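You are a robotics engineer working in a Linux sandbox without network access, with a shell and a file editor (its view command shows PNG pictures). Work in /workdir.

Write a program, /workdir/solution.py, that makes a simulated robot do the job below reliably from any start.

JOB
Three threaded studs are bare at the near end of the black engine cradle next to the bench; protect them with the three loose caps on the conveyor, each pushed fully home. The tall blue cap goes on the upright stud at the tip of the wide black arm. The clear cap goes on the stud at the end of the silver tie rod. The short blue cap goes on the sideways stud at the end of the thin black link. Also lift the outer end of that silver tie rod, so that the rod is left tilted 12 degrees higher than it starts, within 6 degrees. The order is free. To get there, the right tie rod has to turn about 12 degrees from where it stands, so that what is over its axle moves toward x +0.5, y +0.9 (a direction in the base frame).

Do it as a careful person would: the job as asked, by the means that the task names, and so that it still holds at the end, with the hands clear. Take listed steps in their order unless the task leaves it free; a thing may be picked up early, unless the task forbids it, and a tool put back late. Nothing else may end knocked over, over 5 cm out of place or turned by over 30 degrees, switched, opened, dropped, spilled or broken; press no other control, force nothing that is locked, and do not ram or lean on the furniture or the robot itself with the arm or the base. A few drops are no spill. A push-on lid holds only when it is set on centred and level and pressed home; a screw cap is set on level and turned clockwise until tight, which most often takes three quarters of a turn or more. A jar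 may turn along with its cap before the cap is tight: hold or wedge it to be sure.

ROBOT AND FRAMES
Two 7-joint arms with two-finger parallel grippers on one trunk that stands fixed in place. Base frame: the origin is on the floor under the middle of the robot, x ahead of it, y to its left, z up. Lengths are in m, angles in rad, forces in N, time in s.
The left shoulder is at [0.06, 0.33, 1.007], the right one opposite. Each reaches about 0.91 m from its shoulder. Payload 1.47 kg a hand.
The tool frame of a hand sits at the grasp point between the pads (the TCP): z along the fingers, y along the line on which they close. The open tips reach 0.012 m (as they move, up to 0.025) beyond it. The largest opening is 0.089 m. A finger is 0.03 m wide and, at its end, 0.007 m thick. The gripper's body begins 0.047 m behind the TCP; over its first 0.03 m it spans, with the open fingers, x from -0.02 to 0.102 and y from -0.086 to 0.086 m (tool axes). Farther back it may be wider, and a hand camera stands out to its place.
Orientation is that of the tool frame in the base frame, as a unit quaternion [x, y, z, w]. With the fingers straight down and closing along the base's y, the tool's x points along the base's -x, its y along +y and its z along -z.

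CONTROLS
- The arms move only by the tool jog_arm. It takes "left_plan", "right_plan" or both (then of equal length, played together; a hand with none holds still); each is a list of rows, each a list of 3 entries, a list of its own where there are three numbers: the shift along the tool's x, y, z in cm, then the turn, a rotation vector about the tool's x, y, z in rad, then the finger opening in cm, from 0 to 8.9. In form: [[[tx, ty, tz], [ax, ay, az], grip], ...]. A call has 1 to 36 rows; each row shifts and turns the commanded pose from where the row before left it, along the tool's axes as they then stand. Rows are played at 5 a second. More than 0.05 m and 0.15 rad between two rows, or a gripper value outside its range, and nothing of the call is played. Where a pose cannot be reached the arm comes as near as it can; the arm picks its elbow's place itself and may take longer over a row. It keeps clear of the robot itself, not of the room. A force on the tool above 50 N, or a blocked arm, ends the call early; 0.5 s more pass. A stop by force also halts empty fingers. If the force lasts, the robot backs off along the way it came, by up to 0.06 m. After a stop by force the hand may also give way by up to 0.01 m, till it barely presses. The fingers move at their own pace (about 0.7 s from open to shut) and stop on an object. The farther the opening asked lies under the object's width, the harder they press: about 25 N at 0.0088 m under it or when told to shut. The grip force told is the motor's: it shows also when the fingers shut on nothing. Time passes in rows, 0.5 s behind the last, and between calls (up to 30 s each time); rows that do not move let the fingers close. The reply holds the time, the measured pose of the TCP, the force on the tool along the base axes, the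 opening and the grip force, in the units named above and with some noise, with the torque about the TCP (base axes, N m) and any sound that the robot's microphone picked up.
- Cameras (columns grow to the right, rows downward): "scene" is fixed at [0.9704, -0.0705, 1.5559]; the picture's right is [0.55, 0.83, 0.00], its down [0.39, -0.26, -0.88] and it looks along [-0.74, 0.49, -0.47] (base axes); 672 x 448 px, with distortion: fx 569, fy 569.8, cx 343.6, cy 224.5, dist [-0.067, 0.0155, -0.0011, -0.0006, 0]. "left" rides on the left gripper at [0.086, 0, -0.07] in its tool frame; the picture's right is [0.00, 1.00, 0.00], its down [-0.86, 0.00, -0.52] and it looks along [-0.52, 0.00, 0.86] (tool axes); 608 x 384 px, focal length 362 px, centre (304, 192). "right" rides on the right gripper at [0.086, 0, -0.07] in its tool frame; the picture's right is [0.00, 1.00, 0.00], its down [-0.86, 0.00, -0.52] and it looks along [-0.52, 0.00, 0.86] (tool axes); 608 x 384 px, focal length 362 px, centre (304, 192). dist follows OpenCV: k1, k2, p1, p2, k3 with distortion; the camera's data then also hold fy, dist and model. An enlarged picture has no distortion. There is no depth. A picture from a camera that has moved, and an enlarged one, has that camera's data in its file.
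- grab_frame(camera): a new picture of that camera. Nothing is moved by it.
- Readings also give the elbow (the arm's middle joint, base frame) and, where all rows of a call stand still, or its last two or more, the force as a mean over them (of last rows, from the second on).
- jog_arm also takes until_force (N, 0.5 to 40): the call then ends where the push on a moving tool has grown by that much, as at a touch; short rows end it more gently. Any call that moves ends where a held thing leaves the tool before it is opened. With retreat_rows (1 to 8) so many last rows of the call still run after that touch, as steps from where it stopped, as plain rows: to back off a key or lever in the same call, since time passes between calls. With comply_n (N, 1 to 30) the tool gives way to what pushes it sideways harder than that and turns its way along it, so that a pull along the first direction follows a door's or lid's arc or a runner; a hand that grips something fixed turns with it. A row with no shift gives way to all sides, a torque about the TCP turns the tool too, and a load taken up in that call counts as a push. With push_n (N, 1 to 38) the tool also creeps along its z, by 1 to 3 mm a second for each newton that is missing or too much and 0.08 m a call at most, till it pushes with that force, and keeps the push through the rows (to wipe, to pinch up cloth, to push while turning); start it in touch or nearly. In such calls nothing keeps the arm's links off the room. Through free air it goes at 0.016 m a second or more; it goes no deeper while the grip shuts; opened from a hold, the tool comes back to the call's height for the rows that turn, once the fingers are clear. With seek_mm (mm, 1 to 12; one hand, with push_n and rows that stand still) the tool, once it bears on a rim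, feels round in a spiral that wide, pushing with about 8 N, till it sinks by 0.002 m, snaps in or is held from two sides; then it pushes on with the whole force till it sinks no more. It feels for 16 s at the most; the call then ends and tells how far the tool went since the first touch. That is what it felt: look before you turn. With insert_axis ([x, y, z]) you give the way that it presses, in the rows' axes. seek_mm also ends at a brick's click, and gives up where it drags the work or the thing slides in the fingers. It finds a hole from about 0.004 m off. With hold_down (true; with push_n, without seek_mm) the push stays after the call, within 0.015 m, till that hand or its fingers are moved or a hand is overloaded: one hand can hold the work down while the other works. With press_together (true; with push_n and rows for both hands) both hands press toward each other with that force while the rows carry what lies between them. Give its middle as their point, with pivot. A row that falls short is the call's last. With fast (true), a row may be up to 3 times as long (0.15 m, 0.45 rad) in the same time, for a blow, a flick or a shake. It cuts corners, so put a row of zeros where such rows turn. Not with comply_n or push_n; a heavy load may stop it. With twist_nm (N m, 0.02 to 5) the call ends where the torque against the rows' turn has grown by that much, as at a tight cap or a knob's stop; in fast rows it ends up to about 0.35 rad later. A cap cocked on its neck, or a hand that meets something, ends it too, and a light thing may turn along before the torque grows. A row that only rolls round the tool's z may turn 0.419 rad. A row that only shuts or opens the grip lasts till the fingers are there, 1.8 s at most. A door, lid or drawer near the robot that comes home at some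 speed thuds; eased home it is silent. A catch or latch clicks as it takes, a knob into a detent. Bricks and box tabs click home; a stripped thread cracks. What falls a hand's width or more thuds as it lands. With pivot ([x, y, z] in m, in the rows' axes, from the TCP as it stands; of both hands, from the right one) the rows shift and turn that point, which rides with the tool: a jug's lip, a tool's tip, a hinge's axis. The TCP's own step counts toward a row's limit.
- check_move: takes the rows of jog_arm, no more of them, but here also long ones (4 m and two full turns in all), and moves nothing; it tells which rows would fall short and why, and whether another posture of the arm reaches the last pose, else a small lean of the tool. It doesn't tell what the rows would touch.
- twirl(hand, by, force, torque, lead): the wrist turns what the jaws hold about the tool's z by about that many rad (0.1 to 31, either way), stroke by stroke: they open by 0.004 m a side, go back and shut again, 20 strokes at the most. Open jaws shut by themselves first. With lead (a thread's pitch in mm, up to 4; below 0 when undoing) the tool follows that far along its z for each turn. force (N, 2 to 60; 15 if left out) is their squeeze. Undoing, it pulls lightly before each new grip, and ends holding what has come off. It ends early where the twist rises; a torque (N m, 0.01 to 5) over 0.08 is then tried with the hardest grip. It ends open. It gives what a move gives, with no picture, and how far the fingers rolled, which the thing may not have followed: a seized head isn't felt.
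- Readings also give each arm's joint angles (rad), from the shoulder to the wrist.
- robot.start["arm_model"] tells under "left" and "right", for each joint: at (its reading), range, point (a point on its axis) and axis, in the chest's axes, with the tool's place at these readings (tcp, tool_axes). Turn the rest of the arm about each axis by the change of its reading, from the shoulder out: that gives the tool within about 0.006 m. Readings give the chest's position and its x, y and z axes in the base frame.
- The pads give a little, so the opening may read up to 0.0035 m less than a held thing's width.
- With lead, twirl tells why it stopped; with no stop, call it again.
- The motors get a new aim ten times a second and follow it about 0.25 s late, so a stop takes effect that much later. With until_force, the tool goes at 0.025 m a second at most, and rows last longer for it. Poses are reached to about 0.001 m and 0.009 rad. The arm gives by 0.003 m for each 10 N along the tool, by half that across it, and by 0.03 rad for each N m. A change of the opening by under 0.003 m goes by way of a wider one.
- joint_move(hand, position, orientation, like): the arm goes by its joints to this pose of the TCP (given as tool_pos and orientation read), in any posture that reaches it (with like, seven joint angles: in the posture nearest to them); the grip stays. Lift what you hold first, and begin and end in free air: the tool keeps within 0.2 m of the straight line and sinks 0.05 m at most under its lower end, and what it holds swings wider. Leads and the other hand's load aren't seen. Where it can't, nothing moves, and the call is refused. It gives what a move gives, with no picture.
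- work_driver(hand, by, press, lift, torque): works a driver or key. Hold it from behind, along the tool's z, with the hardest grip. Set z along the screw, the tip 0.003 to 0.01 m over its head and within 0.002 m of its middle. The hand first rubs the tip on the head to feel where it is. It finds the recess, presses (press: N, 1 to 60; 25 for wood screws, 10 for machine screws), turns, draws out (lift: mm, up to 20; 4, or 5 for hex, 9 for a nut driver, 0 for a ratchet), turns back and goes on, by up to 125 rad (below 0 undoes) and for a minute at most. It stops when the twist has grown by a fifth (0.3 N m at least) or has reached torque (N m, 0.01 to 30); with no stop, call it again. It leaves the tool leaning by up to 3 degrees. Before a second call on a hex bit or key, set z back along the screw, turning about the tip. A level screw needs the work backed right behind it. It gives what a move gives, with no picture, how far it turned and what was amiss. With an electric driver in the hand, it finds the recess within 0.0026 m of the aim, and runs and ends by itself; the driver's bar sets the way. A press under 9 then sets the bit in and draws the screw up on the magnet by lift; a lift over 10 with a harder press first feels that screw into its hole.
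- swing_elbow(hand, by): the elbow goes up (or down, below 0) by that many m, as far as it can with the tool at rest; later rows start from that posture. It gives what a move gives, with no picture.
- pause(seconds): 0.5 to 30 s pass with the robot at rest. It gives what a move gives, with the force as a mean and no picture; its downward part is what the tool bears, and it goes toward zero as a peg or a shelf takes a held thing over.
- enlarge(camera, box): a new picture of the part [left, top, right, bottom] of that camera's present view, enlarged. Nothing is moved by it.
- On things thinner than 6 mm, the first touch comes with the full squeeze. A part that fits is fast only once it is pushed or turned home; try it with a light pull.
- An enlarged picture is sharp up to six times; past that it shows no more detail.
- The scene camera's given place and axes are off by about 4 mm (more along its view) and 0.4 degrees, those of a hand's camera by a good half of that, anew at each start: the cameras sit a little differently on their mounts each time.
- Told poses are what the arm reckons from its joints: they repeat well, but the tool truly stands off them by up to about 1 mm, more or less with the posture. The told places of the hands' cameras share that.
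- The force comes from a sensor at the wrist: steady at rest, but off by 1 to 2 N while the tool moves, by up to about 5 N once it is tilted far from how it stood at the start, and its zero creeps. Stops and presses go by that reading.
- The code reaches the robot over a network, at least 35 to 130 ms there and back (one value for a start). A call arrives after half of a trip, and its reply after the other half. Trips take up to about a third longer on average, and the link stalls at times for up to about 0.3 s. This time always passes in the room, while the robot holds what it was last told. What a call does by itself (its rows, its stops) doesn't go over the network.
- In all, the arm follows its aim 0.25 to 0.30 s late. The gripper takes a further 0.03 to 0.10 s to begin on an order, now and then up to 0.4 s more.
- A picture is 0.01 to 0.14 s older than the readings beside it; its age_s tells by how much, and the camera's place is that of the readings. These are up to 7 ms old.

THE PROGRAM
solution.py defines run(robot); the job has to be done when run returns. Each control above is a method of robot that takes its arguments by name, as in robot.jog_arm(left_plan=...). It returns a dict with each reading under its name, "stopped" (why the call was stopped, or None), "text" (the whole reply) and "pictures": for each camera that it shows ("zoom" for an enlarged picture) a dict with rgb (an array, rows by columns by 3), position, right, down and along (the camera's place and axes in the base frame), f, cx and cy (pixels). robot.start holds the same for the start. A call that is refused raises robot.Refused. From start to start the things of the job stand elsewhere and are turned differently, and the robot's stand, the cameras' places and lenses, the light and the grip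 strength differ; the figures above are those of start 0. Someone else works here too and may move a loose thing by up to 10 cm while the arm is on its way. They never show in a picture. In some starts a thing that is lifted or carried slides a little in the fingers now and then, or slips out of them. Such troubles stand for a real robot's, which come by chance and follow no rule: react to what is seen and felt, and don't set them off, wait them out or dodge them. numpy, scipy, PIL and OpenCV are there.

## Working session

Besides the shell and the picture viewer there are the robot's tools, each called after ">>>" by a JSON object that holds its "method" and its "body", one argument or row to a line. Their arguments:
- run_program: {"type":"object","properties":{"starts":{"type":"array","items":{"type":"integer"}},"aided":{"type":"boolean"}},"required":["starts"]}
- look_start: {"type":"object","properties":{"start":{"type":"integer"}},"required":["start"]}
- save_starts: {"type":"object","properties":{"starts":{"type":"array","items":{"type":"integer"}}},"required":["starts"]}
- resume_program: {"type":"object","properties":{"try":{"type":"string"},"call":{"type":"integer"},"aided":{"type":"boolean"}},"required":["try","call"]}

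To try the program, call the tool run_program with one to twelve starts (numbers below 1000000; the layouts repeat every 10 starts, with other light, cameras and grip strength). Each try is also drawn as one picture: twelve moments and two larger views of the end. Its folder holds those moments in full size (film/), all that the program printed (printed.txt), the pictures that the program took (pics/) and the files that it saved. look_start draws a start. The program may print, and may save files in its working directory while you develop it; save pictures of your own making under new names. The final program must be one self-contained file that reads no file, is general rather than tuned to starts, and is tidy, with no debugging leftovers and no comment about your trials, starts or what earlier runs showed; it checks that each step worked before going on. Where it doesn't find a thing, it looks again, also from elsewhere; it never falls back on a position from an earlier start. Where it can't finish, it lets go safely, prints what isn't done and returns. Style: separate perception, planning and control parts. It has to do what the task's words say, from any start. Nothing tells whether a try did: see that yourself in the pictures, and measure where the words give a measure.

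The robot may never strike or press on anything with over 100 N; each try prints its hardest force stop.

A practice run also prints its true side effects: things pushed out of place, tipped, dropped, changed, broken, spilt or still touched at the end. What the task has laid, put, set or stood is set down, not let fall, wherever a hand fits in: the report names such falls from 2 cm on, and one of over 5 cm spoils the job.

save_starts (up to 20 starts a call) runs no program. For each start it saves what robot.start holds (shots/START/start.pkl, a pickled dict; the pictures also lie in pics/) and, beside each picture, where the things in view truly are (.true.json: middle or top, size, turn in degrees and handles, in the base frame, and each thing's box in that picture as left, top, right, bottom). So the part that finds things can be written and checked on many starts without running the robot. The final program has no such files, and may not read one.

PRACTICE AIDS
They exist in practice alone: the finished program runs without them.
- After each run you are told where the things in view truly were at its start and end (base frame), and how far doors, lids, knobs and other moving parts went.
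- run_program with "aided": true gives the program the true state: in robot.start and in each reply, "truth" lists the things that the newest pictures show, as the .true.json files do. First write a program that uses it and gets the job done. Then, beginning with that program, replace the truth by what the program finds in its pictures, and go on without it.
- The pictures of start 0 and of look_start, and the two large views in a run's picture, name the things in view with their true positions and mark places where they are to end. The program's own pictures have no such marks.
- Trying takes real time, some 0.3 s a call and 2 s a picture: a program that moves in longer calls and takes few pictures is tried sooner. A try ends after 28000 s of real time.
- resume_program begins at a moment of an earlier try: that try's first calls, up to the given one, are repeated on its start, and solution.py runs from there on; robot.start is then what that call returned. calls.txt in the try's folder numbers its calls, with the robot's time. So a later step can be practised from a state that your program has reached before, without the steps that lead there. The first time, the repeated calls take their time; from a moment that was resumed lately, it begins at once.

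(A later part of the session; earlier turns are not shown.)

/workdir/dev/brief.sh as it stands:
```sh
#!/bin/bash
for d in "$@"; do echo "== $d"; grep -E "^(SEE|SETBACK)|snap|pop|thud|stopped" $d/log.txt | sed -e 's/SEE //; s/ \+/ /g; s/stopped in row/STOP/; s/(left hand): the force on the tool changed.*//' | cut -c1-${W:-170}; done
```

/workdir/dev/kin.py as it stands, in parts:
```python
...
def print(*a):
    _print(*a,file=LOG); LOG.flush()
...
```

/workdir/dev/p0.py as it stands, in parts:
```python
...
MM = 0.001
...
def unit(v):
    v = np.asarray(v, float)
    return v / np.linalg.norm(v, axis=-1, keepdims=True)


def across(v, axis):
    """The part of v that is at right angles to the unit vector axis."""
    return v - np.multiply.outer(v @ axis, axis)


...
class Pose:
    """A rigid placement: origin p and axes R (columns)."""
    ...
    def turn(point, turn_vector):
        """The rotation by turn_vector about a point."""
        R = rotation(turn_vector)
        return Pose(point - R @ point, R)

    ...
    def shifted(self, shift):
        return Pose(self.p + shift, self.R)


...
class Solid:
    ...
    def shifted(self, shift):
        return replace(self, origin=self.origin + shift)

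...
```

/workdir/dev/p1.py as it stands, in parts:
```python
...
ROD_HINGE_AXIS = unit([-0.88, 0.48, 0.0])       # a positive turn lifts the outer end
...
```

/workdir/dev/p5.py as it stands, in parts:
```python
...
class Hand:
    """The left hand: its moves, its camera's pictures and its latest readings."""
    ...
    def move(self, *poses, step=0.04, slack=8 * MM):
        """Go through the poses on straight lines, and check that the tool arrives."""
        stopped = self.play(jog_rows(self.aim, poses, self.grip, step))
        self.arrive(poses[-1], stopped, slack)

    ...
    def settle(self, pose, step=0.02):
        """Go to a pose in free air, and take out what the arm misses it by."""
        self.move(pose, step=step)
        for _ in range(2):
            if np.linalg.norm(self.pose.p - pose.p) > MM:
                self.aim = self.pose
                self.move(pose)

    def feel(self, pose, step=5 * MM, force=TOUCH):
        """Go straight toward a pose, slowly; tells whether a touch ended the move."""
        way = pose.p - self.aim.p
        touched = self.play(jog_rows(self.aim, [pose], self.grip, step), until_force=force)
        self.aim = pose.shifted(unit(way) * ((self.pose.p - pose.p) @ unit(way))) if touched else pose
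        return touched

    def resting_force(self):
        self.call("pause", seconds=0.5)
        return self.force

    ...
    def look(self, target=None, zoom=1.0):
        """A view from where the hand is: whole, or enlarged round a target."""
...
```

```bash
cd /workdir; dev/brief.sh runs/011_start3 | head -60; L=runs/011_start3/log.txt; n=$(grep -n "JOB line_up clear" $L | head -1 | cut -d: -f1); sed -n "$((n+4)),$((n+48))p" $L | sed -e 's/ \+/ /g; s/ [bs]\[[^ ]*//g; s/stopped in row/STOP/; s/(left hand): the force on the tool changed.*as muc//' | cut -c1-150
```

```text
== runs/011_start3
locate_cradle [0.5766 0.5326 1.0221] -0.16 [0.5766 0.5326 1.0221] [ 0. -0. 1.] [0.4157 0.6078 0.9402] [-0.211 -0.693 0.689] [0.2816 0.697 0.9857] [-0.08 -0.985 -0.151] su
measure_cradle [0.5757 0.5327 1.0266] 0.09 [0.5757 0.5327 1.0266] [ 0.002 -0.003 1. ] [0.4148 0.6071 0.9449] [-0.209 -0.695 0.689] [0.2802 0.6957 0.9904] [-0.076 -0.987 -
locate_standing_cap tall blue cap [0.3275 0.2197 0.7752] [0. 0. 1.] sup [0.77, 0.77, 0.45, 0.45, 0.4, 0.46, 0.4, 0.37, 0.46, 0.23] 1.7s
locate_standing_cap clear cap [0.327 0.3193 0.775 ] [0. 0. 1.] sup [0.53, 0.53, 0.68, 0.67, 0.37, 0.33, 0.34, 0.32, 0.3, 0.68] 1.2s
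locate_standing_cap short blue cap [0.327 0.4196 0.7753] [0. 0. 1.] sup [0.79, 0.78, 0.52, 0.44, 0.44, 0.52, 0.78, 0.38, 0.46, 0.37] 1.1s
confirm_cap tall blue cap [0.3281 0.22 0.7748] [0. 0. 1.] sup [0.88, 0.88] 0.2s
measure_held_cap tall blue cap [-0.0003 -0.0011 0.073 ] [ 0. 0.011 -1. ] sup [0.85, 0.84, 0.85, 0.66] 0.4s
measure_held_cap tall blue cap [ 0.0001 -0.0005 0.0745] [-0.009 0.005 -1. ] sup [0.89, 0.88, 0.89, 0.73] 0.5s
 62 t106.7 jog_a17u [0.5759 0.5323 1.1002] F [0. 0.4 0.1] w 0.0216 snap -0.1 b[0.575,0.533,1.066]0 s[0.327,0.42,0.799]0 t[0.327,0.32,0.811]0
measure_rod True sup [0.81] lift -0.1 0.1s
measure_rod True sup [0.82] lift 13.5 0.1s
confirm_cap clear cap [0.3279 0.32 0.775 ] [0. 0. 1.] sup [0.9, 0.9] 0.3s
measure_held_cap clear cap [ 0.0002 -0.0008 0.0677] [-0.002 0.005 -1. ] sup [0.82, 0.82, 0.78, 0.71] 0.4s
measure_held_cap clear cap [ 0.0006 -0.0002 0.068 ] [-0.003 0.005 -1. ] sup [0.86, 0.86, 0.85, 0.85] 0.5s
 112 t177.4 jog_a14u [0.3937 0.5482 1.0544] F [-1. -0.3 0.3] w 0.0227 STOP 14 
measure_held_cap clear cap [0.0004 0.0002 0.0677] [-0.005 0.005 -1. ] sup [0.85, 0.85, 0.84, 0.85] 0.4s
 128 t195.9 jog_a14u [0.3931 0.5457 1.0559] F [-1.3 -2.1 -1.8] w 0.0227 STOP 14 
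 131 t199.2 jog_a2u [0.3933 0.5463 1.0536] F [-0.4 -1.3 -1.2] w 0.0227 STOP 2 
measure_held_cap clear cap [-0.0047 0.0002 0.0674] [ 0.1 0.001 -0.995] sup [0.66, 0.87, 0.87, 0.64] 0.4s
measure_held_cap clear cap [-0.0045 0.0003 0.0677] [ 0.098 -0.001 -0.995] sup [0.85, 0.85, 0.84, 0.85] 0.4s
 150 t220.1 jog_a14u [0.3924 0.5452 1.0532] F [-0.9 -1. 0. ] w 0.0227 STOP 14 
SETBACK cap_stud it did not snap on
measure_held_cap clear cap [-0.0099 0.0003 0.0664] [ 0.206 -0.002 -0.979] sup [0.85, 0.85, 0.85, 0.69] 0.4s
 168 t242.6 jog_a8u [0.3257 0.3172 0.8416] F [-0.4 0. 1. ] w 0.0227 STOP 8 
measure_rod clear cap False sup [0.28, 0.29, 0.29, 0.39, 0.29, 0.39, 0.39, 0.27] lift 13.5 2.5s
measure_rod True sup [0.38, 0.38, 0.41, 0.81] lift 7.7 0.6s
locate_cap_on_stud clear cap None sup [0.26, 0.26, 0.25] lift 7.7 0.4s
locate_standing_cap clear cap [0.328 0.3193 0.7754] [0. 0. 1.] sup [0.7, 0.7, 0.37, 0.37, 0.31, 0.35, 0.3, 0.7, 0.24, 0.28] 1.7s
locate_standing_cap short blue cap [0.3268 0.4199 0.775 ] [0. 0. 1.] sup [0.79, 0.79, 0.45, 0.45, 0.79, 0.38, 0.37, 0.27, 0.38, 0.38] 1.5s
confirm_cap clear cap [0.3287 0.3199 0.7753] [0. 0. 1.] sup [0.92, 0.92] 0.2s
measure_held_cap clear cap [ 0.0006 -0.0008 0.0667] [ 0.005 0.006 -1. ] sup [0.85, 0.71, 0.79, 0.71] 0.3s
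measure_held_cap clear cap [ 0.0008 -0.0004 0.0679] [-0.001 0.006 -1. ] sup [0.8, 0.8, 0.79, 0.79] 0.4s
 205 t295.3 jog_a14u [0.3946 0.5508 1.0265] F [-1.3 0.9 0.8] w 0.0227 STOP 14 
 213 t302.8 jog_a1 [0.396 0.5551 1.0195] F [-2.5 -2.4 0.4] w 0.0227 snap 5.8 t[0.401,0.574,0.995]40 b[0.575,0.533,1.066]0 s[0.327,0.42,0.799]0
confirm_cap short blue cap None sup [0.92, 0.92] 0.1s
locate_standing_cap short blue cap [0.3269 0.4198 0.7751] [0. 0. 1.] sup [0.79, 0.79, 0.79, 0.36, 0.37, 0.27, 0.37, 0.37, 0.38, 0.24] 1.5s
confirm_cap short blue cap None sup [0.92, 0.92] 0.1s
locate_standing_cap short blue cap [0.3271 0.4196 0.7754] [0. 0. 1.] sup [0.79, 0.79, 0.79, 0.38, 0.37, 0.28, 0.39, 0.36, 0.35, 0.29] 1.0s
confirm_cap short blue cap None sup [0.93, 0.93] 0.1s
SETBACK pick it is not where it was seen
SETBACK cap_stud it is not where it was seen
locate_cap_on_stud short blue cap None sup [0.39, 0.24, 0.39] lift 7.7 0.4s
locate_standing_cap short blue cap [0.3272 0.4196 0.7753] [0. 0. 1.] sup [0.77, 0.77, 0.77, 0.38, 0.37, 0.29, 0.39, 0.36, 0.37, 0.3] 1.1s
confirm_cap short blue cap None sup [0.92, 0.92] 0.1s
locate_standing_cap short blue cap [0.3271 0.4198 0.7753] [0. 0. 1.] sup [0.79, 0.79, 0.79, 0.36, 0.39, 0.31, 0.39, 0.37, 0.36, 0.25] 1.3s
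confirm_cap short blue cap None sup [0.92, 0.92] 0.1s
locate_standing_cap short blue cap [0.327 0.4198 0.7754] [0. 0. 1.] sup [0.79, 0.79, 0.79, 0.37, 0.36, 0.3, 0.36, 0.37, 0.37, 0.26] 1.1s
confirm_cap short blue cap None sup [0.93, 0.93] 0.1s
SETBACK pick it is not where it was seen
SETBACK cap_stud it is not where it was seen
locate_cap_on_stud short blue cap None sup [0.37, 0.27, 0.37] lift 7.7 0.4s
locate_standing_cap short blue cap [0.3269 0.4198 0.7751] [0. 0. 1.] sup [0.79, 0.79, 0.79, 0.43, 0.38, 0.31, 0.37, 0.44, 0.38, 0.28] 1.1s
confirm_cap short blue cap None sup [0.92, 0.92] 0.1s
locate_standing_cap short blue cap [0.327 0.4198 0.7752] [0. 0. 1.] sup [0.78, 0.78, 0.78, 0.39, 0.37, 0.31, 0.43, 0.38, 0.36, 0.33] 1.2s
confirm_cap short blue cap None sup [0.92, 0.92] 0.1s
locate_standing_cap short blue cap [0.327 0.4198 0.7754] [0. 0. 1.] sup [0.79, 0.79, 0.79, 0.36, 0.38, 0.3, 0.39, 0.37, 0.38, 0.27] 1.2s
confirm_cap short blue cap None sup [0.92, 0.92] 0.1s
SETBACK pick it is not where it was seen
SETBACK cap_stud it is not where it was seen
 107 t170.1 joint0 [0.3861 0.5128 1.1964] F [-0.4 -0.4 0.1] w 0.0227 [-0.4 -0.6 0.1 2.1 -0.4 1.4 0.9] 13.5 t[0.39,0.53,1.17]33
 108 t171.3 jog_a3 [0.3865 0.5129 1.1088] F [-0.2 -0.2 0.4] w 0.0227 13.5 t[0.39,0.53,1.083]33
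 109 t171.3 enlarge 
SEE measure_held_cap clear cap [ 0.0006 -0.0002 0.068 ] [-0.003 0.005 -1. ] sup [0.86, 0.86, 0.85, 0.85] 0.5s
 110 t172.7 jog_a1 [0.3851 0.5125 1.1086] F [-0.7 -0.2 -0.3] w 0.0227 13.5 t[0.389,0.529,1.082]33
 111 t173.7 pause0 [0.3853 0.5125 1.1086] F [-0.7 -0.2 0. ] w 0.0227 13.5 t[0.389,0.529,1.082]33
 112 t177.4 jog_a14u [0.3937 0.5482 1.0544] F [-1. -0.3 0.3] w 0.0227 STOP 14 (left hand): the force on the tool changed 13.1 t[0.398,0.565,1.028]33
 113 t178.5 pause0 [0.3938 0.5482 1.0545] F [-0.8 -0.1 0. ] w 0.0227 13.0 t[0.398,0.565,1.028]33
 114 t179.3 jog_a1 [0.3939 0.5486 1.053 ] F [-1.1 0. 1.1] w 0.0227 13.0 t[0.398,0.565,1.027]33
 115 t180.3 pause0 [0.3938 0.5485 1.0527] F [-1.1 0.1 0.8] w 0.0227 13.0 t[0.398,0.565,1.026]33
 116 t181.1 jog_a1 [0.3943 0.5492 1.0514] F [-1.5 -1.2 1.4] w 0.0227 12.6 t[0.398,0.566,1.025]33
 117 t182.2 pause0 [0.3943 0.5494 1.0514] F [-1.4 -0.9 1.2] w 0.0227 12.5 t[0.398,0.566,1.025]33
 118 t183.0 jog_a1 [0.3946 0.55 1.0498] F [-1.3 -1.4 1.6] w 0.0227 12.2 t[0.399,0.567,1.024]33
 119 t184.1 pause0 [0.3945 0.55 1.0497] F [-1.1 -1.4 1.3] w 0.0227 12.1 t[0.399,0.567,1.023]33
 120 t184.8 jog_a1 [0.3946 0.5518 1.0475] F [-0.7 -1.5 0.4] w 0.0227 11.5 t[0.399,0.568,1.021]33
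 121 t185.9 pause0 [0.3944 0.5521 1.0474] F [-0.9 -1.9 0.5] w 0.0227 11.4 t[0.398,0.568,1.021]33
 122 t186.8 jog_a1 [0.395 0.5521 1.0461] F [-1.6 -3.2 1.2] w 0.0227 11.2 t[0.399,0.569,1.02]33
 123 t187.9 pause0 [0.3951 0.5521 1.046 ] F [-1.4 -2.9 1.2] w 0.0227 11.1 t[0.399,0.569,1.02]33
 124 t190.1 jog_a8 [0.3856 0.512 1.1091] F [-0.7 -0.6 -0.1] w 0.0227 11.1 t[0.389,0.529,1.083]33
JOB line_up clear cap
 125 t190.1 enlarge 
SEE measure_held_cap clear cap [0.0004 0.0002 0.0677] [-0.005 0.005 -1. ] sup [0.85, 0.85, 0.84, 0.85] 0.4s
 126 t191.3 jog_a1 [0.3855 0.5122 1.1088] F [-0.3 -0.4 0. ] w 0.0227 11.1 t[0.389,0.529,1.083]33
 127 t192.3 pause0 [0.3855 0.5122 1.1088] F [-0.6 -0.4 0. ] w 0.0227 11.1 t[0.389,0.529,1.083]33
 128 t195.9 jog_a14u [0.3931 0.5457 1.0559] F [-1.3 -2.1 -1.8] w 0.0227 STOP 14 (left hand): the force on the tool changed 10.5 t[0.397,0.562,1.03]33
 129 t196.9 pause0 [0.3934 0.5451 1.057 ] F [-0.9 -2.4 -0.1] w 0.0227 10.4 t[0.397,0.562,1.031]33
 130 t197.9 jog_a2 [0.3925 0.5434 1.0595] F [-0.5 -0.5 0.2] w 0.0227 10.4 t[0.396,0.56,1.033]33
 131 t199.2 jog_a2u [0.3933 0.5463 1.0536] F [-0.4 -1.3 -1.2] w 0.0227 STOP 2 (left hand): the force on the tool changed 10.2 t[0.397,0.563,1.027]33
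 132 t200.3 pause0 [0.3938 0.5463 1.0538] F [-1. -3.2 -1.7] w 0.0227 10.2 t[0.398,0.563,1.028]33
 133 t201.1 jog_a1 [0.3939 0.5466 1.0533] F [-1.8 -5.2 -0.2] w 0.0227 10.1 t[0.398,0.563,1.027]33
 134 t202.1 pause0 [0.3939 0.5466 1.0532] F [-1.4 -5. -0.5] w 0.0227 10.1 t[0.398,0.563,1.027]33
 135 t202.9 jog_a1 [0.3939 0.5469 1.0521] F [-2.5 -6. 1. ] w 0.0227 9.9 t[0.398,0.563,1.026]33
 136 t204.0 pause0 [0.394 0.547 1.0519] F [-2.4 -6.3 0.4] w 0.0227 9.8 t[0.398,0.563,1.026]33
 137 t204.8 jog_a1 [0.3944 0.5472 1.0499] F [-3.5 -7.3 -0.1] w 0.0227 9.4 t[0.398,0.564,1.024]33
 138 t205.8 pause0 [0.3945 0.5473 1.0497] F [-3.4 -7.3 -0.6] w 0.0227 9.4 t[0.398,0.564,1.023]33
 139 t206.6 jog_a1 [0.3946 0.5478 1.0485] F [-2.8 -8.4 0.3] w 0.0227 9.1 t[0.398,0.564,1.022]32
 140 t207.7 pause0 [0.3945 0.5479 1.0483] F [-2.7 -7.8 0.2] w 0.0227 9.0 t[0.398,0.564,1.022]32
 141 t208.5 jog_a1 [0.3949 0.5494 1.0469] F [-2.6 -8. 0.3] w 0.0227 8.8 t[0.398,0.565,1.02]27
 142 t209.5 pause0 [0.3948 0.5495 1.0467] F [-2.6 -7.4 0. ] w 0.0227 8.7 t[0.398,0.565,1.02]27
 143 t211.7 jog_a8 [0.385 0.5118 1.1091] F [-0.6 -0.3 0. ] w 0.0227 8.7 t[0.388,0.527,1.082]27
JOB line_up clear cap
 144 t211.7 enlarge 
SEE measure_held_cap clear cap [-0.0047 0.0002 0.0674] [ 0.1 0.001 -0.995] sup [0.66, 0.87, 0.87, 0.64] 0.4s
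 145 t213.2 jog_a1 [0.3849 0.5106 1.1081] F [-0.5 0.1 0.6] w 0.0227 8.7 t[0.389,0.529,1.083]33
 146 t214.0 jog_a1 [0.3842 0.5113 1.1071] F [-0.8 -0.3 0.7] w 0.0227 8.7 t[0.389,0.529,1.082]33
```

```bash
cd /workdir; ls runs/00[2-7]*/ | head -60; for r in 005 006 007; do echo == $r; cat runs/${r}_start1/log.txt runs/${r}_start1/printed.txt 2>/dev/null | grep -iE "tie|rod|LIFT" | cut -c1-210 | head -24; done; L=runs/011_start7/log.txt; n=$(grep -n "JOB line_up clear" $L | head -1 | cut -d: -f1); sed -n "$((n+7)),$((n+24))p" $L | sed -e 's/ \+/ /g; s/ [bs]\[[^ ]*//g; s/stopped in row/STOP/; s/(left hand): the force on the tool changed//' | cut -c1-150
```

```text
runs/002_start1/:
pics

runs/003_start1/:
calls.txt
film
film.png
pics
printed.txt
solution.py

runs/004_start1/:
calls.txt
film
film.png
pics
printed.txt
solution.py

runs/005_start1/:
calls.txt
film
film.png
pics
printed.txt
solution.py

runs/006_start1/:
calls.txt
film
film.png
log.txt
pics
printed.txt
solution.py

runs/007_start1/:
calls.txt
film
film.png
log.txt
pics
printed.txt
solution.py
== 005
[0.5747 0.533  1.1125] [-0.1 -0.1  0. ] [0.01, -0.01, 0.0] 0.0217 27.5 [('ball joint cap', [0.575, 0.533, 1.083], 0, [0.041, 0.041, 0.078]), ('short link cap', [0.327, 0.42, 0.799], 0, [0.039, 0.039, 0.048]), (
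[0.5749 0.533  1.11  ] [0.1 0.1 0.2] [-0.01, 0.01, 0.01] 0.0217 27.9 [('ball joint cap', [0.575, 0.533, 1.08], 0, [0.041, 0.041, 0.078]), ('short link cap', [0.327, 0.42, 0.799], 0, [0.039, 0.039, 0.048]), ('ti
[0.5744 0.5322 1.1076] [0.2 0.  0.1] [0.01, 0.03, 0.0] 0.0217 27.9 [('ball joint cap', [0.575, 0.532, 1.078], 0, [0.041, 0.041, 0.078]), ('short link cap', [0.327, 0.42, 0.799], 0, [0.039, 0.039, 0.048]), ('tie
[0.5742 0.5323 1.105 ] [0.1 0.  0.6] [-0.01, 0.01, 0.01] 0.0217 28.5 [('ball joint cap', [0.575, 0.532, 1.075], 0, [0.041, 0.041, 0.078]), ('short link cap', [0.327, 0.42, 0.799], 0, [0.039, 0.039, 0.048]), ('t
[0.5744 0.5323 1.1021] [ 0.1 -0.1  0.4] [0.02, 0.01, 0.0] 0.0217 27.8 [('ball joint cap', [0.575, 0.532, 1.072], 0, [0.041, 0.041, 0.078]), ('short link cap', [0.327, 0.42, 0.799], 0, [0.039, 0.039, 0.048]), ('
[0.5745 0.5324 1.1001] [0.  0.1 0.3] [-0.01, -0.01, 0.01] 0.0217 27.9 [('ball joint cap', [0.575, 0.532, 1.07], 0, [0.041, 0.041, 0.078]), ('short link cap', [0.327, 0.42, 0.799], 0, [0.039, 0.039, 0.048]), ('t
[0.5745 0.5323 1.0979] [-0.1  0.2 -0.1] [-0.02, -0.02, 0.0] 0.0217 27.8 [('ball joint cap', [0.575, 0.533, 1.068], 0, [0.041, 0.041, 0.078]), ('short link cap', [0.327, 0.42, 0.799], 0, [0.039, 0.039, 0.048]), 
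[0.5745 0.5328 1.0961] [-0.4  0.1  2.7] [0.02, 0.0, 0.0] 0.0217 27.5 [('ball joint cap', [0.575, 0.533, 1.066], 0, [0.041, 0.041, 0.078]), ('short link cap', [0.327, 0.42, 0.799], 0, [0.039, 0.039, 0.048]), ('t
[0.5745 0.5328 1.0961] [-0.5 -0.1  6.1] [-0.05, 0.08, 0.0] 0.0217 27.8 [('ball joint cap', [0.575, 0.533, 1.066], 0, [0.041, 0.041, 0.078]), ('short link cap', [0.327, 0.42, 0.799], 0, [0.039, 0.039, 0.048]), (
[0.5744 0.5328 1.0961] [-1.2 -0.6  8.7] [-0.03, 0.1, 0.01] 0.0217 28.5 [('ball joint cap', [0.575, 0.533, 1.066], 0, [0.041, 0.041, 0.078]), ('short link cap', [0.327, 0.42, 0.799], 0, [0.039, 0.039, 0.048]), (
[0.5744 0.5328 1.0961] [-2.6 -1.1 12.5] [-0.04, 0.07, 0.03] 0.0217 28.0 [('ball joint cap', [0.575, 0.533, 1.066], 0, [0.041, 0.041, 0.078]), ('short link cap', [0.327, 0.42, 0.799], 0, [0.039, 0.039, 0.048]), 
[0.5743 0.5328 1.096 ] [-3.1 -1.5 15. ] [-0.04, 0.08, 0.03] 0.0217 27.8 [('ball joint cap', [0.575, 0.533, 1.066], 0, [0.041, 0.041, 0.078]), ('short link cap', [0.327, 0.42, 0.799], 0, [0.039, 0.039, 0.048]), 
[0.5745 0.5327 1.0944] [-2.7 -1.3 16.2] [-0.02, 0.02, 0.0] 0.0217 27.4 [('ball joint cap', [0.575, 0.533, 1.066], 0, [0.041, 0.041, 0.078]), ('short link cap', [0.327, 0.42, 0.799], 0, [0.039, 0.039, 0.048]), (
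[0.5745 0.5327 1.0943] [-3.1 -1.5 19.1] [-0.05, 0.11, 0.0] 0.0217 28.1 [('ball joint cap', [0.575, 0.533, 1.066], 0, [0.041, 0.041, 0.078]), ('short link cap', [0.327, 0.42, 0.799], 0, [0.039, 0.039, 0.048]), (
[0.5744 0.5327 1.0941] [-4.3 -2.1 22.4] [-0.04, 0.08, 0.0] 0.0217 28.0 [('ball joint cap', [0.575, 0.533, 1.066], 0, [0.041, 0.041, 0.078]), ('short link cap', [0.327, 0.42, 0.799], 0, [0.039, 0.039, 0.048]), (
[0.5745 0.5325 1.0937] [-5.  -2.4 24.9] [-0.06, 0.09, 0.01] 0.0217 27.5 [('ball joint cap', [0.575, 0.533, 1.066], 0, [0.041, 0.041, 0.078]), ('short link cap', [0.327, 0.42, 0.799], 0, [0.039, 0.039, 0.048]), 
[0.5745 0.5325 1.0935] [-5.7 -2.6 27.1] [-0.09, 0.1, 0.01] 0.0217 28.4 [('ball joint cap', [0.575, 0.533, 1.066], 0, [0.041, 0.041, 0.078]), ('short link cap', [0.327, 0.42, 0.799], 0, [0.039, 0.039, 0.048]), (
[('ball joint cap', [0.575, 0.533, 1.066], 0, [0.041, 0.041, 0.078]), ('short link cap', [0.327, 0.42, 0.799], 0, [0.039, 0.039, 0.048]), ('tie rod cap', [0.327, 0.32, 0.811], 0, [0.043, 0.043, 0.072])]
== 006
[('tie rod cap', [0.328, 0.32, 0.871], 1, [0.043, 0.043, 0.072]), ('ball joint cap', [0.327, 0.22, 0.814], 0, [0.041, 0.041, 0.078]), ('short link cap', [0.327, 0.42, 0.799], 0, [0.039, 0.039, 0.048])]
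[('tie rod cap', [0.389, 0.526, 1.025], 47, [0.043, 0.043, 0.072]), ('short link cap', [0.327, 0.42, 0.799], 0, [0.039, 0.039, 0.048]), ('ball joint cap', [0.327, 0.22, 0.814], 0, [0.041, 0.041, 0.078])] -0.1
[('tie rod cap', [0.414, 0.601, 0.933], 56, [0.043, 0.043, 0.072]), ('short link cap', [0.327, 0.42, 0.799], 0, [0.039, 0.039, 0.048]), ('ball joint cap', [0.327, 0.22, 0.814], 0, [0.041, 0.041, 0.078])] -9.5
[('short link cap', [0.326, 0.421, 0.858], 1, [0.039, 0.039, 0.048]), ('ball joint cap', [0.327, 0.22, 0.814], 0, [0.041, 0.041, 0.078]), ('tie rod cap', [0.414, 0.601, 0.933], 56, [0.043, 0.043, 0.072])]
[('short link cap', [0.271, 0.593, 0.974], 99, [0.039, 0.039, 0.048]), ('tie rod cap', [0.414, 0.601, 0.933], 56, [0.043, 0.043, 0.072]), ('ball joint cap', [0.327, 0.22, 0.814], 0, [0.041, 0.041, 0.078])] -9.5
[('short link cap', [0.277, 0.672, 0.987], 99, [0.039, 0.039, 0.048]), ('tie rod cap', [0.415, 0.601, 0.933], 56, [0.043, 0.043, 0.072]), ('ball joint cap', [0.327, 0.22, 0.814], 0, [0.041, 0.041, 0.078])] -9.7
== 007
tie rod cap {'name': 'tie rod cap', 'centre': [0.327, 0.32, 0.872], 'size': [0.043, 0.043, 0.072], 'yaw': -90.0, 'tilt': 1, 'foot_top_z': [0.835, 0.908]}
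{'name': 'tie rod cap', 'centre': [0.377, 0.539, 0.852], 'size': [0.043, 0.043, 0.072], 'yaw': -124.0, 'tilt': 100, 'foot_top_z': [0.818, 0.886]} -1.2
SEE measure_held_cap clear cap [0.0003 0.0007 0.0675] [-0.007 -0.01 -1. ] sup [0.85, 0.86, 0.66, 0.66] 0.5s
 110 t171.0 jog_a1 [0.3872 0.4612 1.1119] F [ 0.1 -0.3 -0.1] w 0.0228 13.7 t[0.391,0.48,1.086]33
 111 t172.1 pause0 [0.3872 0.4612 1.1119] F [ 0.1 -0.3 -0.1] w 0.0228 13.7 t[0.391,0.48,1.086]33
 112 t175.5 jog_a14u [0.3946 0.4965 1.0559] F [ 0. -1.6 1. ] w 0.0228 13.6 t[0.398,0.515,1.03]33
 113 t176.6 pause0 [0.3945 0.4966 1.0557] F [-0.1 -1.5 0.7] w 0.0228 13.6 t[0.398,0.515,1.03]33
 114 t177.4 jog_a1 [0.3953 0.4973 1.0541] F [-0.8 -1.9 1. ] w 0.0228 13.1 t[0.399,0.516,1.028]33
 115 t178.5 pause0 [0.3952 0.4973 1.0541] F [-0.8 -1.9 0.6] w 0.0228 13.1 t[0.399,0.516,1.028]33
 116 t179.3 jog_a1 [0.3956 0.498 1.0526] F [-0.8 -3.2 0.8] w 0.0228 12.8 t[0.399,0.517,1.026]33
 117 t180.3 pause0 [0.3955 0.4982 1.0524] F [-0.6 -2.9 0.7] w 0.0228 12.7 t[0.399,0.517,1.026]33
 118 t181.1 jog_a1 [0.3953 0.4982 1.0499] F [-1.3 -6.7 -2. ] w 0.0228 snap 12.4 t[0.399,0.517,1.024]33
 119 t182.2 pause0 [0.3954 0.4982 1.0496] F [-3.1 -6.1 -1.6] w 0.0228 12.3 t[0.399,0.517,1.023]33
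JOB let_go
 120 t184.3 jog_a1 [0.3949 0.4977 1.0489] F [ 0.2 0. -0.2] w 0.05 12.3 t[0.398,0.516,1.023]35
 121 t185.5 jog_a3 [0.39 0.4733 1.0928] F [ 0. -0.1 0. ] w 0.0496 12.3 t[0.398,0.516,1.023]35
JOB attempt short blue cap
JOB cap_stud short blue cap
JOB pick short blue cap
 122 t186.7 jog_a3 [0.3899 0.4738 1.1973] F [ 0. -0.2 -0.3] w 0.0496 12.3 t[0.398,0.516,1.023]35
```

```bash
cd /workdir/dev; cat e4.py | cut -c1-200
```

```text
def run(robot):
    a=Arm(robot); K=Kin(robot.start)
    def jm(p,R):
        p=np.array(p,float); a.jm(p,R,nat(K,p,R))
    X=frame([0,0,-1],[1,0,0])
    jm([0.42,0.33,1.25],frame([0,0,-1],[0,1,0]))
    jm([0.36,0.3,1.05],X)
    for name,top,piv,ax,side,tilt,zoff,H in (
        ('tie rod cap',[0.327,0.32,0.847],[0.414,0.607,0.945],[-0.21,-0.7,0.69],[0,1,1],0,-0.005,0.072),
        ('short link cap',[0.327,0.42,0.823],[0.279,0.696,0.991],[-0.08,-0.98,-0.16],[0,0,-1],-0.87,0.013,0.048)):
        top=np.array(top); piv=np.array(piv); ax=unit(ax); off=np.array([0,0,zoff])
        R=tilted([0,0,-1],[1,0,0] if tilt==0 else [0,1,0],tilt)
        print(R)
        p=top-R@off
        a.grip=5
        jm(p+[0,0,0.16],R)
        a.go(p+[0,0,0.05],R); a.snap()
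        settle(a,p,R,step=0.02); a.snap()
        a.setgrip(0.0); a.snap()
        rep=a.go(p+[0,0,0.06],R,step=0.02); a.snap(); print(caps(rep))
        a.go([0.36,0.40,1.08],R)
        R=tilted(-ax,side,tilt)
        home=piv+ax*H-R@off
        jm(home+ax*0.10+[0,0,0.04],R)
        rep=settle(a,home+ax*0.08,R); a.snap(); a.snap('scene'); print(caps(rep),rod(rep))
        rep=settle(a,home+ax*0.03,R,step=0.005,until_force=5); a.snap()
        d=list(map(float,R.T@-ax*0.25))
        for k in range(30):
            rep=a.jog([[d,[0,0,0],0],[[0,0,0],[0,0,0],0]])
            print(round((a.p-home)@ax*1000,1),a.F,a.w,th(rep,name) and (th(rep,name)['centre'],th(rep,name)['tilt']),snd(rep),rod(rep),rep['t'])
            if a.F@ax>12: break
        a.snap()
        a.jog([[[-3*x for x in d],[0,0,0],0]])
        a.setgrip(5)
        rep=a.go(a.p-R[:,2]*0.06,R); pic=a.snap(); a.zoom(box_at(pic,piv+ax*0.03,2)); print(caps(a.setgrip(5)),rod(rep))
        a.go([0.36,0.45,1.15],R)
    for k in range(4):
        rep=robot.pause(seconds=10); print(rep['t'],rod(rep))
```

```bash
cd /workdir; sed -n 12,48p runs/006_start1/log.txt | cut -c1-150; echo; grep -n -B12 -A3 "yaw': -124" runs/007_start1/log.txt | cut -c1-220; cat dev/e5.py | cut -c1-170 | sed -n 18,51p
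```

```text
go [0.36 0.4  1.08] err [-0.6 -0.2 -0.2] rot [-0.002 -0.002  0.   ] F [-0.3  0.   0.3] q [-0.045 -0.588 -0.133  2.244 -0.072  1.48  -0.148] t 12.4 Non
jm [0.3791 0.4907 1.0996] err [-0.1075  0.3083 -0.2468] rot [-0.0007 -0.0004 -0.0012] q [-0.318 -0.759  0.19   2.534 -0.686  1.065  1.583] t 15.2 None
go [0.3833 0.5046 1.0459] err [-0.1862 -0.3208 -0.1166] rot [-0.0007 -0.0004 -0.0012] F [-0.7  1.1  0.5] q [-0.36  -0.716  0.182  2.651 -0.761  0.915 
[('tie rod cap', [0.389, 0.526, 1.025], 47, [0.043, 0.043, 0.072]), ('short link cap', [0.327, 0.42, 0.799], 0, [0.039, 0.039, 0.048]), ('ball joint c
go [0.3937 0.5394 1.0116] err [ 0.1669  0.0563 -0.5912] rot [-0.0014 -0.0008  0.0001] F [-0.4  0.8  0.8] q [-0.45  -0.599  0.14   2.676 -0.892  0.752 
27.2 [-0.5  0.8  0.8] 0.0227 ([0.4, 0.563, 0.989], 47) [] -0.1 20.2
24.2 [-0.4  0.8  0.7] 0.0227 ([0.401, 0.565, 0.986], 47) [] -0.1 21.2
22.9 [-0.4  1.   0.6] 0.0227 ([0.401, 0.566, 0.985], 47) [] -0.1 22.2
19.6 [-0.4  0.5  0.6] 0.0227 ([0.402, 0.568, 0.983], 47) [] -0.1 23.2
17.5 [-0.3  0.9  0.9] 0.0227 ([0.403, 0.57, 0.982], 47) [] -0.1 24.2
14.3 [-0.6  0.9  0.7] 0.0227 ([0.403, 0.572, 0.98], 47) [] -0.1 25.3
12.0 [-0.5  1.   0.9] 0.0227 ([0.403, 0.573, 0.978], 47) [] -0.1 26.3
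10.1 [-0.2  0.9  0.8] 0.0227 ([0.404, 0.575, 0.977], 47) [] -0.1 27.3
7.0 [-0.4  0.9  0.7] 0.0227 ([0.404, 0.577, 0.975], 47) [] -0.1 28.3
4.1 [-0.5  0.9  0.6] 0.0227 ([0.405, 0.58, 0.973], 47) [] -0.1 29.3
2.6 [-0.4  1.   0.9] 0.0227 ([0.406, 0.58, 0.972], 47) [] -0.1 30.3
0.7 [-0.7 -1.   2.3] 0.0227 ([0.406, 0.582, 0.97], 47) [] -0.2 31.4
-2.4 [-0.6 -2.6  0.6] 0.0227 ([0.407, 0.583, 0.967], 47) ['heard: snap'] -0.8 32.4
-4.1 [-1.9 -5.5  1. ] 0.0227 ([0.407, 0.584, 0.966], 48) [] -1.1 33.4
-6.0 [-2.1 -6.6  0.6] 0.0227 ([0.407, 0.584, 0.964], 48) [] -1.6 34.4
-8.4 [-2.3 -8.  -0.4] 0.0227 ([0.408, 0.586, 0.962], 49) [] -2.2 35.4
-10.8 [ -3.  -10.5  -1.4] 0.0227 ([0.408, 0.587, 0.959], 49) [] -2.7 36.4
-13.3 [ -3.3 -11.   -1.2] 0.0227 ([0.409, 0.588, 0.957], 50) [] -3.3 37.5
-15.6 [ -3.4 -12.8  -2.3] 0.0227 ([0.409, 0.589, 0.955], 50) [] -3.9 38.5
-18.3 [ -3.9 -13.9  -2.9] 0.0227 ([0.41, 0.59, 0.953], 51) [] -4.5 39.5
-20.3 [ -4.4 -14.5  -3.1] 0.0227 ([0.41, 0.591, 0.951], 51) [] -4.9 40.5
-23.0 [ -4.3 -15.3  -3.7] 0.0227 ([0.411, 0.592, 0.948], 52) [] -5.5 41.5
-25.0 [ -4.7 -16.1  -4.2] 0.0227 ([0.411, 0.593, 0.947], 52) [] -6.0 42.5
-27.4 [ -5.  -17.1  -4.9] 0.0231 ([0.412, 0.594, 0.944], 53) [] -6.6 43.5
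-30.2 [ -5.3 -19.   -5.9] 0.0231 ([0.413, 0.595, 0.942], 53) [] -7.1 44.5
-32.7 [ -5.2 -18.7  -5.8] 0.0231 ([0.413, 0.597, 0.94], 54) [] -7.7 45.6
-34.6 [ -5.9 -19.3  -5.7] 0.0231 ([0.413, 0.598, 0.939], 54) [] -8.1 46.6
-37.1 [ -5.5 -19.9  -6.7] 0.0231 ([0.414, 0.599, 0.936], 55) [] -8.7 47.6
-39.6 [ -4.1 -20.7  -7.2] 0.0231 ([0.415, 0.6, 0.934], 55) [] -9.2 48.6
-42.8 [ -3.3 -19.6  -9. ] 0.0231 ([0.415, 0.601, 0.932], 56) [] -9.9 49.6
grip 5 0.05 0.1 F [-0.3  1.   0.7]
go [0.395  0.5385 0.9952] err [1.0362 5.0874 9.3095] rot [ 0.0143 -0.0014  0.0292] F [-0.4  1.4  0.4] q [-0.478 -0.564  0.168  2.667 -0.925  0.754  1.

91-   12.4 [ -2.4  -6.6 -11.5] 0.0227 ([0.405, 0.575, 0.98], 42) [] -1.0 110.2
92-   19.3 [ 0.2 -1.2  0. ] 0.0227 ([0.404, 0.574, 0.989], 35) [] -1.0 111.6
93-   23.4 [ 0.3  0.  -0.3] 0.0227 ([0.403, 0.572, 0.993], 34) [] -1.0 112.8
94-   27.4 [ 0.3 -0.1 -0.3] 0.0227 ([0.403, 0.571, 0.998], 33) [] -1.0 114.0
95-   31.8 [ 0.4 -0.4 -0.6] 0.0227 ([0.402, 0.57, 1.003], 31) [] -1.0 115.2
96-   36.0 [ 0.5 -0.3 -0.9] 0.0227 ([0.402, 0.568, 1.007], 30) [] -1.1 116.5
97-   39.7 [ 0.4 -2.  -2.1] 0.0227 ([0.401, 0.567, 1.012], 29) [] -1.1 117.7
98-   43.4 [ 0.4  0.1 -0.2] 0.0227 ([0.4, 0.567, 1.017], 28) [] -1.1 118.9
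99-   47.4 [ 0.5 -0.1 -0.4] 0.0227 ([0.4, 0.565, 1.021], 27) [] -1.1 120.1
100-grip 5 0.0497 0.0 F [-0.3  0.7  0.8]
101-go [0.3896 0.5182 1.098 ] err [-0.2264  0.1438 -0.0097] rot [ 0.0014 -0.0012 -0.002 ] F [-0.3  0.8  0.2] q [-0.466 -0.607  0.171  2.363 -0.45   1.105  0.946] t 122.3 None
102-grip 5 0.0497 0.1 F [-0.3  0.5  0.8]
103:{'name': 'tie rod cap', 'centre': [0.377, 0.539, 0.852], 'size': [0.043, 0.043, 0.072], 'yaw': -124.0, 'tilt': 100, 'foot_top_z': [0.818, 0.886]} -1.2
104-go [0.4  0.45 1.17] err [ 0.7 -0.4 -0.5] rot [ 0.0004  0.0004 -0.0016] F [-0.1  0.4  0.6] q [-0.431 -0.585  0.304  2.119 -0.382  1.37   0.988] t 124.4 None
105-135.0 -1.2
106-145.5 -1.2
        a.go(p+[0,0,0.05],R)
        settle(a,p,R,step=0.02)
        a.setgrip(0.0); a.snap()
        rep=a.go(p+[0,0,0.06],R,step=0.02); print(name,th(rep,name))
        a.go([0.36,0.40,1.08],R)
        R=tilted(-ax,side,tilt)
        home=piv+ax*H-R@off+err
        if name[0]=='b': a.go([0.48,0.42,1.19],R); a.go(home+ax*0.085,R)
        else: jm(home+ax*0.10+[0,0,0.04],R)
        rep=settle(a,home+ax*0.08,R); a.snap()
        F0=a.F
        rep=settle(a,home+ax*0.03,R,step=0.005,until_force=5)
        d=list(map(float,R.T@-ax*0.2))
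        def log(rep): print('  ',round((a.p-home)@ax*1000,1),a.F-F0,a.w,th(rep,name) and (th(rep,name)['centre'],th(rep,name)['tilt']),snd(rep),rod(rep),rep['t'])
        for k in range(30):
            rep=a.jog([[d,[0,0,0],0],[[0,0,0],[0,0,0],0]]); log(rep)
            if (a.F-F0)@ax>12 or 'snap' in rep['text']: break
        print([k for k in rep if not k.startswith(('left','right'))])
        a.snap()
        if name[0]=='t':
            for k in range(12):
                T=Rot.from_rotvec(hax*np.radians(1.1)).as_matrix()
                rep=a.jog(a.rows([(hinge+T@(a.p-hinge),T@a.R)])+[[[0,0,0],[0,0,0],0]]*2); log(rep)
        else:
            for k in range(14):
                rep=a.jog([[[-x for x in d],[0,0,0],0],[[0,0,0],[0,0,0],0]]); log(rep)
                if k>3 and (a.F-F0)@ax>-1: break
            print(th(rep,'right control arm'))
            rep=a.go(home-ax*0.01,R,until_force=6); log(rep)
        a.setgrip(5)
        rep=a.go(a.p-a.R[:,2]*0.06); pic=a.snap(); print(th(a.setgrip(5),name),rod(rep))
        a.go([0.4,0.45,1.17])
    for k in range(3):
        rep=robot.pause(seconds=10); print(rep['t'],rod(rep))
```

```bash
cd /workdir/dev; sed -n 110,113p ../runs/011_start3/calls.txt | cut -c1-150
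cat > x1.py <<'E'
np.set_printoptions(precision=4, suppress=True, linewidth=200)
def run(robot):
    hand=Hand(robot,None); hand.grip=0.0
    hinge=np.array([0.505,0.795,1.077]); hax=ROD_HINGE_AXIS
    state={}
    call=hand.call
    def c2(*a,**k):
        r=call(*a,**k)
        for t in r.get('truth',[]):
            if t['name']=='right tie rod': state['rod']=t['now']
            if t['name']=='tie rod cap': state['tilt']=t['tilt']
        return r
    hand.call=c2
    ready0=hand.pose; ax0=-ready0.R[:,2]
    hand.look(); hand.resting_force(); rod0=state['rod']
    for start,over,rows,lat in TRIALS:
        hand.look(); hand.resting_force()
        T=Pose.turn(hinge,hax*np.radians(state['rod']-rod0)); ready=T@ready0; ax=T.R@ax0
        home=ready.shifted(-ax*66.5*MM); a0=state['rod']
        inward=unit(across(hinge-home.p,ax)); inward=unit(across(inward,hax))
        hand.settle(ready.shifted(-ax*5*MM)); free=hand.resting_force(); hand.snapped=False
        touched=hand.feel(home.shifted(ax*start*MM)); f1=hand.resting_force()-free; a1=state['rod']
        hand.move(home.shifted(-ax*over*MM+inward*lat*MM),step=(np.hypot(start+over,lat)/rows+0.01)*MM,slack=0.05)
        f2=hand.resting_force()-free; sn=hand.snapped
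        print((start,over,rows,lat),'pre',touched,round(f1@ax,1),round(f1@inward,1),'SNAP' if sn else 'no','F',round(f2@ax,1),round(f2@inward,1),round(f2@hax,1),'rod',a0,a1,state['rod'],'tilt',state['tilt']+state['rod'],hand.opening)
        T=Pose.turn(hinge,hax*np.radians(state['rod']-rod0)); ready=T@ready0
        hand.move(ready.shifted(T.R@ax0*-55*MM),ready,step=0.01,slack=0.05)
E
(cat p0.py p1.py p2.py p3.py p4.py p5.py x1.py; echo "TRIALS=[(15,3,1,0),(15,3,2,0),(15,3,4,0),(20,5,1,0),(10,5,1,0),(10,5,2,0),(10,5,3,0),(15,2,1,0),(15,1,1,0),(6,4,1,0),(25,3,1,0),(15,3,1,0)]") > ../solution.py
```

```text
110 172.7 s jog_arm
111 173.7 s pause
112 177.4 s jog_arm
113 178.5 s pause
```

>>> {"method": "resume_program", "body": {
  "try": "runs/011_start3",
  "call": 111,
  "aided": true
}}

```text
start 3: the program ran to its end; ended at 308 s after 113 calls; force stops 0; side effects: right tie cap tipped; right tie cap is still touched; picture: runs/012_start3/film.png
truly, at the start (base frame, m): right ball joint stud middle [0.575, 0.533, 1.043], turned to -0.0 degrees (shut -180.0, open 180.0); right tie rod stud middle [0.411, 0.598, 0.954], turned to 0.0 degrees (shut -180.0, open 180.0); right link stud middle [0.278, 0.683, 0.989], turned to 0.0 degrees (shut -180.0, open 180.0); right tie rod middle [0.443, 0.674, 0.98], turned to -0.1 degrees (shut 0.0, open 20.0); right stabiliser link middle [0.398, 0.704, 1.046], turned to -0.0 degrees (shut 0.0, open 70.0); right control arm middle [0.564, 0.725, 1.018], turned to -0.1 degrees (shut 0.0, open 14.0)
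truly, at the end (base frame, m): right tie rod stud middle [0.41, 0.596, 0.959], turned to -0.0 degrees (shut -180.0, open 180.0); right link stud middle [0.278, 0.683, 0.989], turned to -0.0 degrees (shut -180.0, open 180.0); right tie rod middle [0.442, 0.671, 0.983], turned to 1.3 degrees (shut 0.0, open 20.0); tie rod cap middle [0.392, 0.533, 1.021], turned -21.0 degrees; ball joint cap middle [0.575, 0.533, 1.066], turned -90.0 degrees; right stabiliser link middle [0.398, 0.704, 1.046], turned to -0.0 degrees (shut 0.0, open 70.0); short link cap middle [0.327, 0.42, 0.799], turned -90.0 degrees; right control arm middle [0.564, 0.725, 1.018], turned to -0.1 degrees (shut 0.0, open 14.0)
truly, parts that move: right ball joint stud turns from -180 (shut) to 180 (open) degrees: -0 at the start, -0 to -0 on the way, -0 at the end; right tie rod stud turns from -180 (shut) to 180 (open) degrees: 0 at the start, 0 to 0 on the way, -0 at the end; right link stud turns from -180 (shut) to 180 (open) degrees: 0 at the start, 0 to 0 on the way, -0 at the end; right tie rod turns from 0 (shut) to 20 (open) degrees: -0.1 at the start, -0.2 to 13.5 on the way, 1.3 at the end; right stabiliser link turns from 0 (shut) to 70 (open) degrees: -0 at the start, -0 to -0 on the way, -0 at the end; right control arm turns from 0 (shut) to 14 (open) degrees: -0.1 at the start, -0.1 to -0.1 on the way, -0.1 at the end
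(15, 3, 1, 0) pre False 0.2 0.3 SNAP F -0.6 -1.7 1.9 rod 13.5 13.5 12.8 tilt 46.8 0.0227
(15, 3, 2, 0) pre False 0.3 -0.1 no F 1.0 -1.3 0.4 rod 12.7 12.7 11.7 tilt 46.7 0.0227
(15, 3, 4, 0) pre False 0.2 -0.2 no F 0.5 -1.4 0.7 rod 11.7 11.7 10.6 tilt 46.6 0.0227
(20, 5, 1, 0) pre False -0.0 0.4 SNAP F 1.9 -2.3 0.7 rod 10.6 10.6 9.4 tilt 46.4 0.0227
(10, 5, 1, 0) pre False 0.1 -0.2 SNAP F -0.0 -0.3 2.0 rod 9.3 9.3 8.0 tilt 47.0 0.0227
(10, 5, 2, 0) pre False -0.2 0.0 no F 1.6 -0.5 0.1 rod 8.0 8.0 6.5 tilt 46.5 0.0227
(10, 5, 3, 0) pre False 0.1 -0.4 no F 2.0 -0.9 -0.8 rod 6.5 6.5 5.0 tilt 46.0 0.0227
(15, 2, 1, 0) pre False -0.1 -0.4 SNAP F 0.4 3.1 1.4 rod 5.0 5.0 4.3 tilt 46.3 0.0227
(15, 1, 1, 0) pre False -0.0 -0.1 no F 1.6 0.6 0.4 rod 4.3 4.3 3.8 tilt 47.8 0.0227
(6, 4, 1, 0) pre False -0.1 -0.1 SNAP F 0.1 3.3 1.2 rod 3.8 3.8 3.0 tilt 47.0 0.0227
(25, 3, 1, 0) pre False 0.0 -0.1 SNAP F -0.4 2.3 1.5 rod 3.0 3.0 2.4 tilt 46.4 0.0227
(15, 3, 1, 0) pre False 0.3 -0.2 SNAP F 0.5 2.8 1.3 rod 2.3 2.3 1.4 tilt 46.4 0.0227
```

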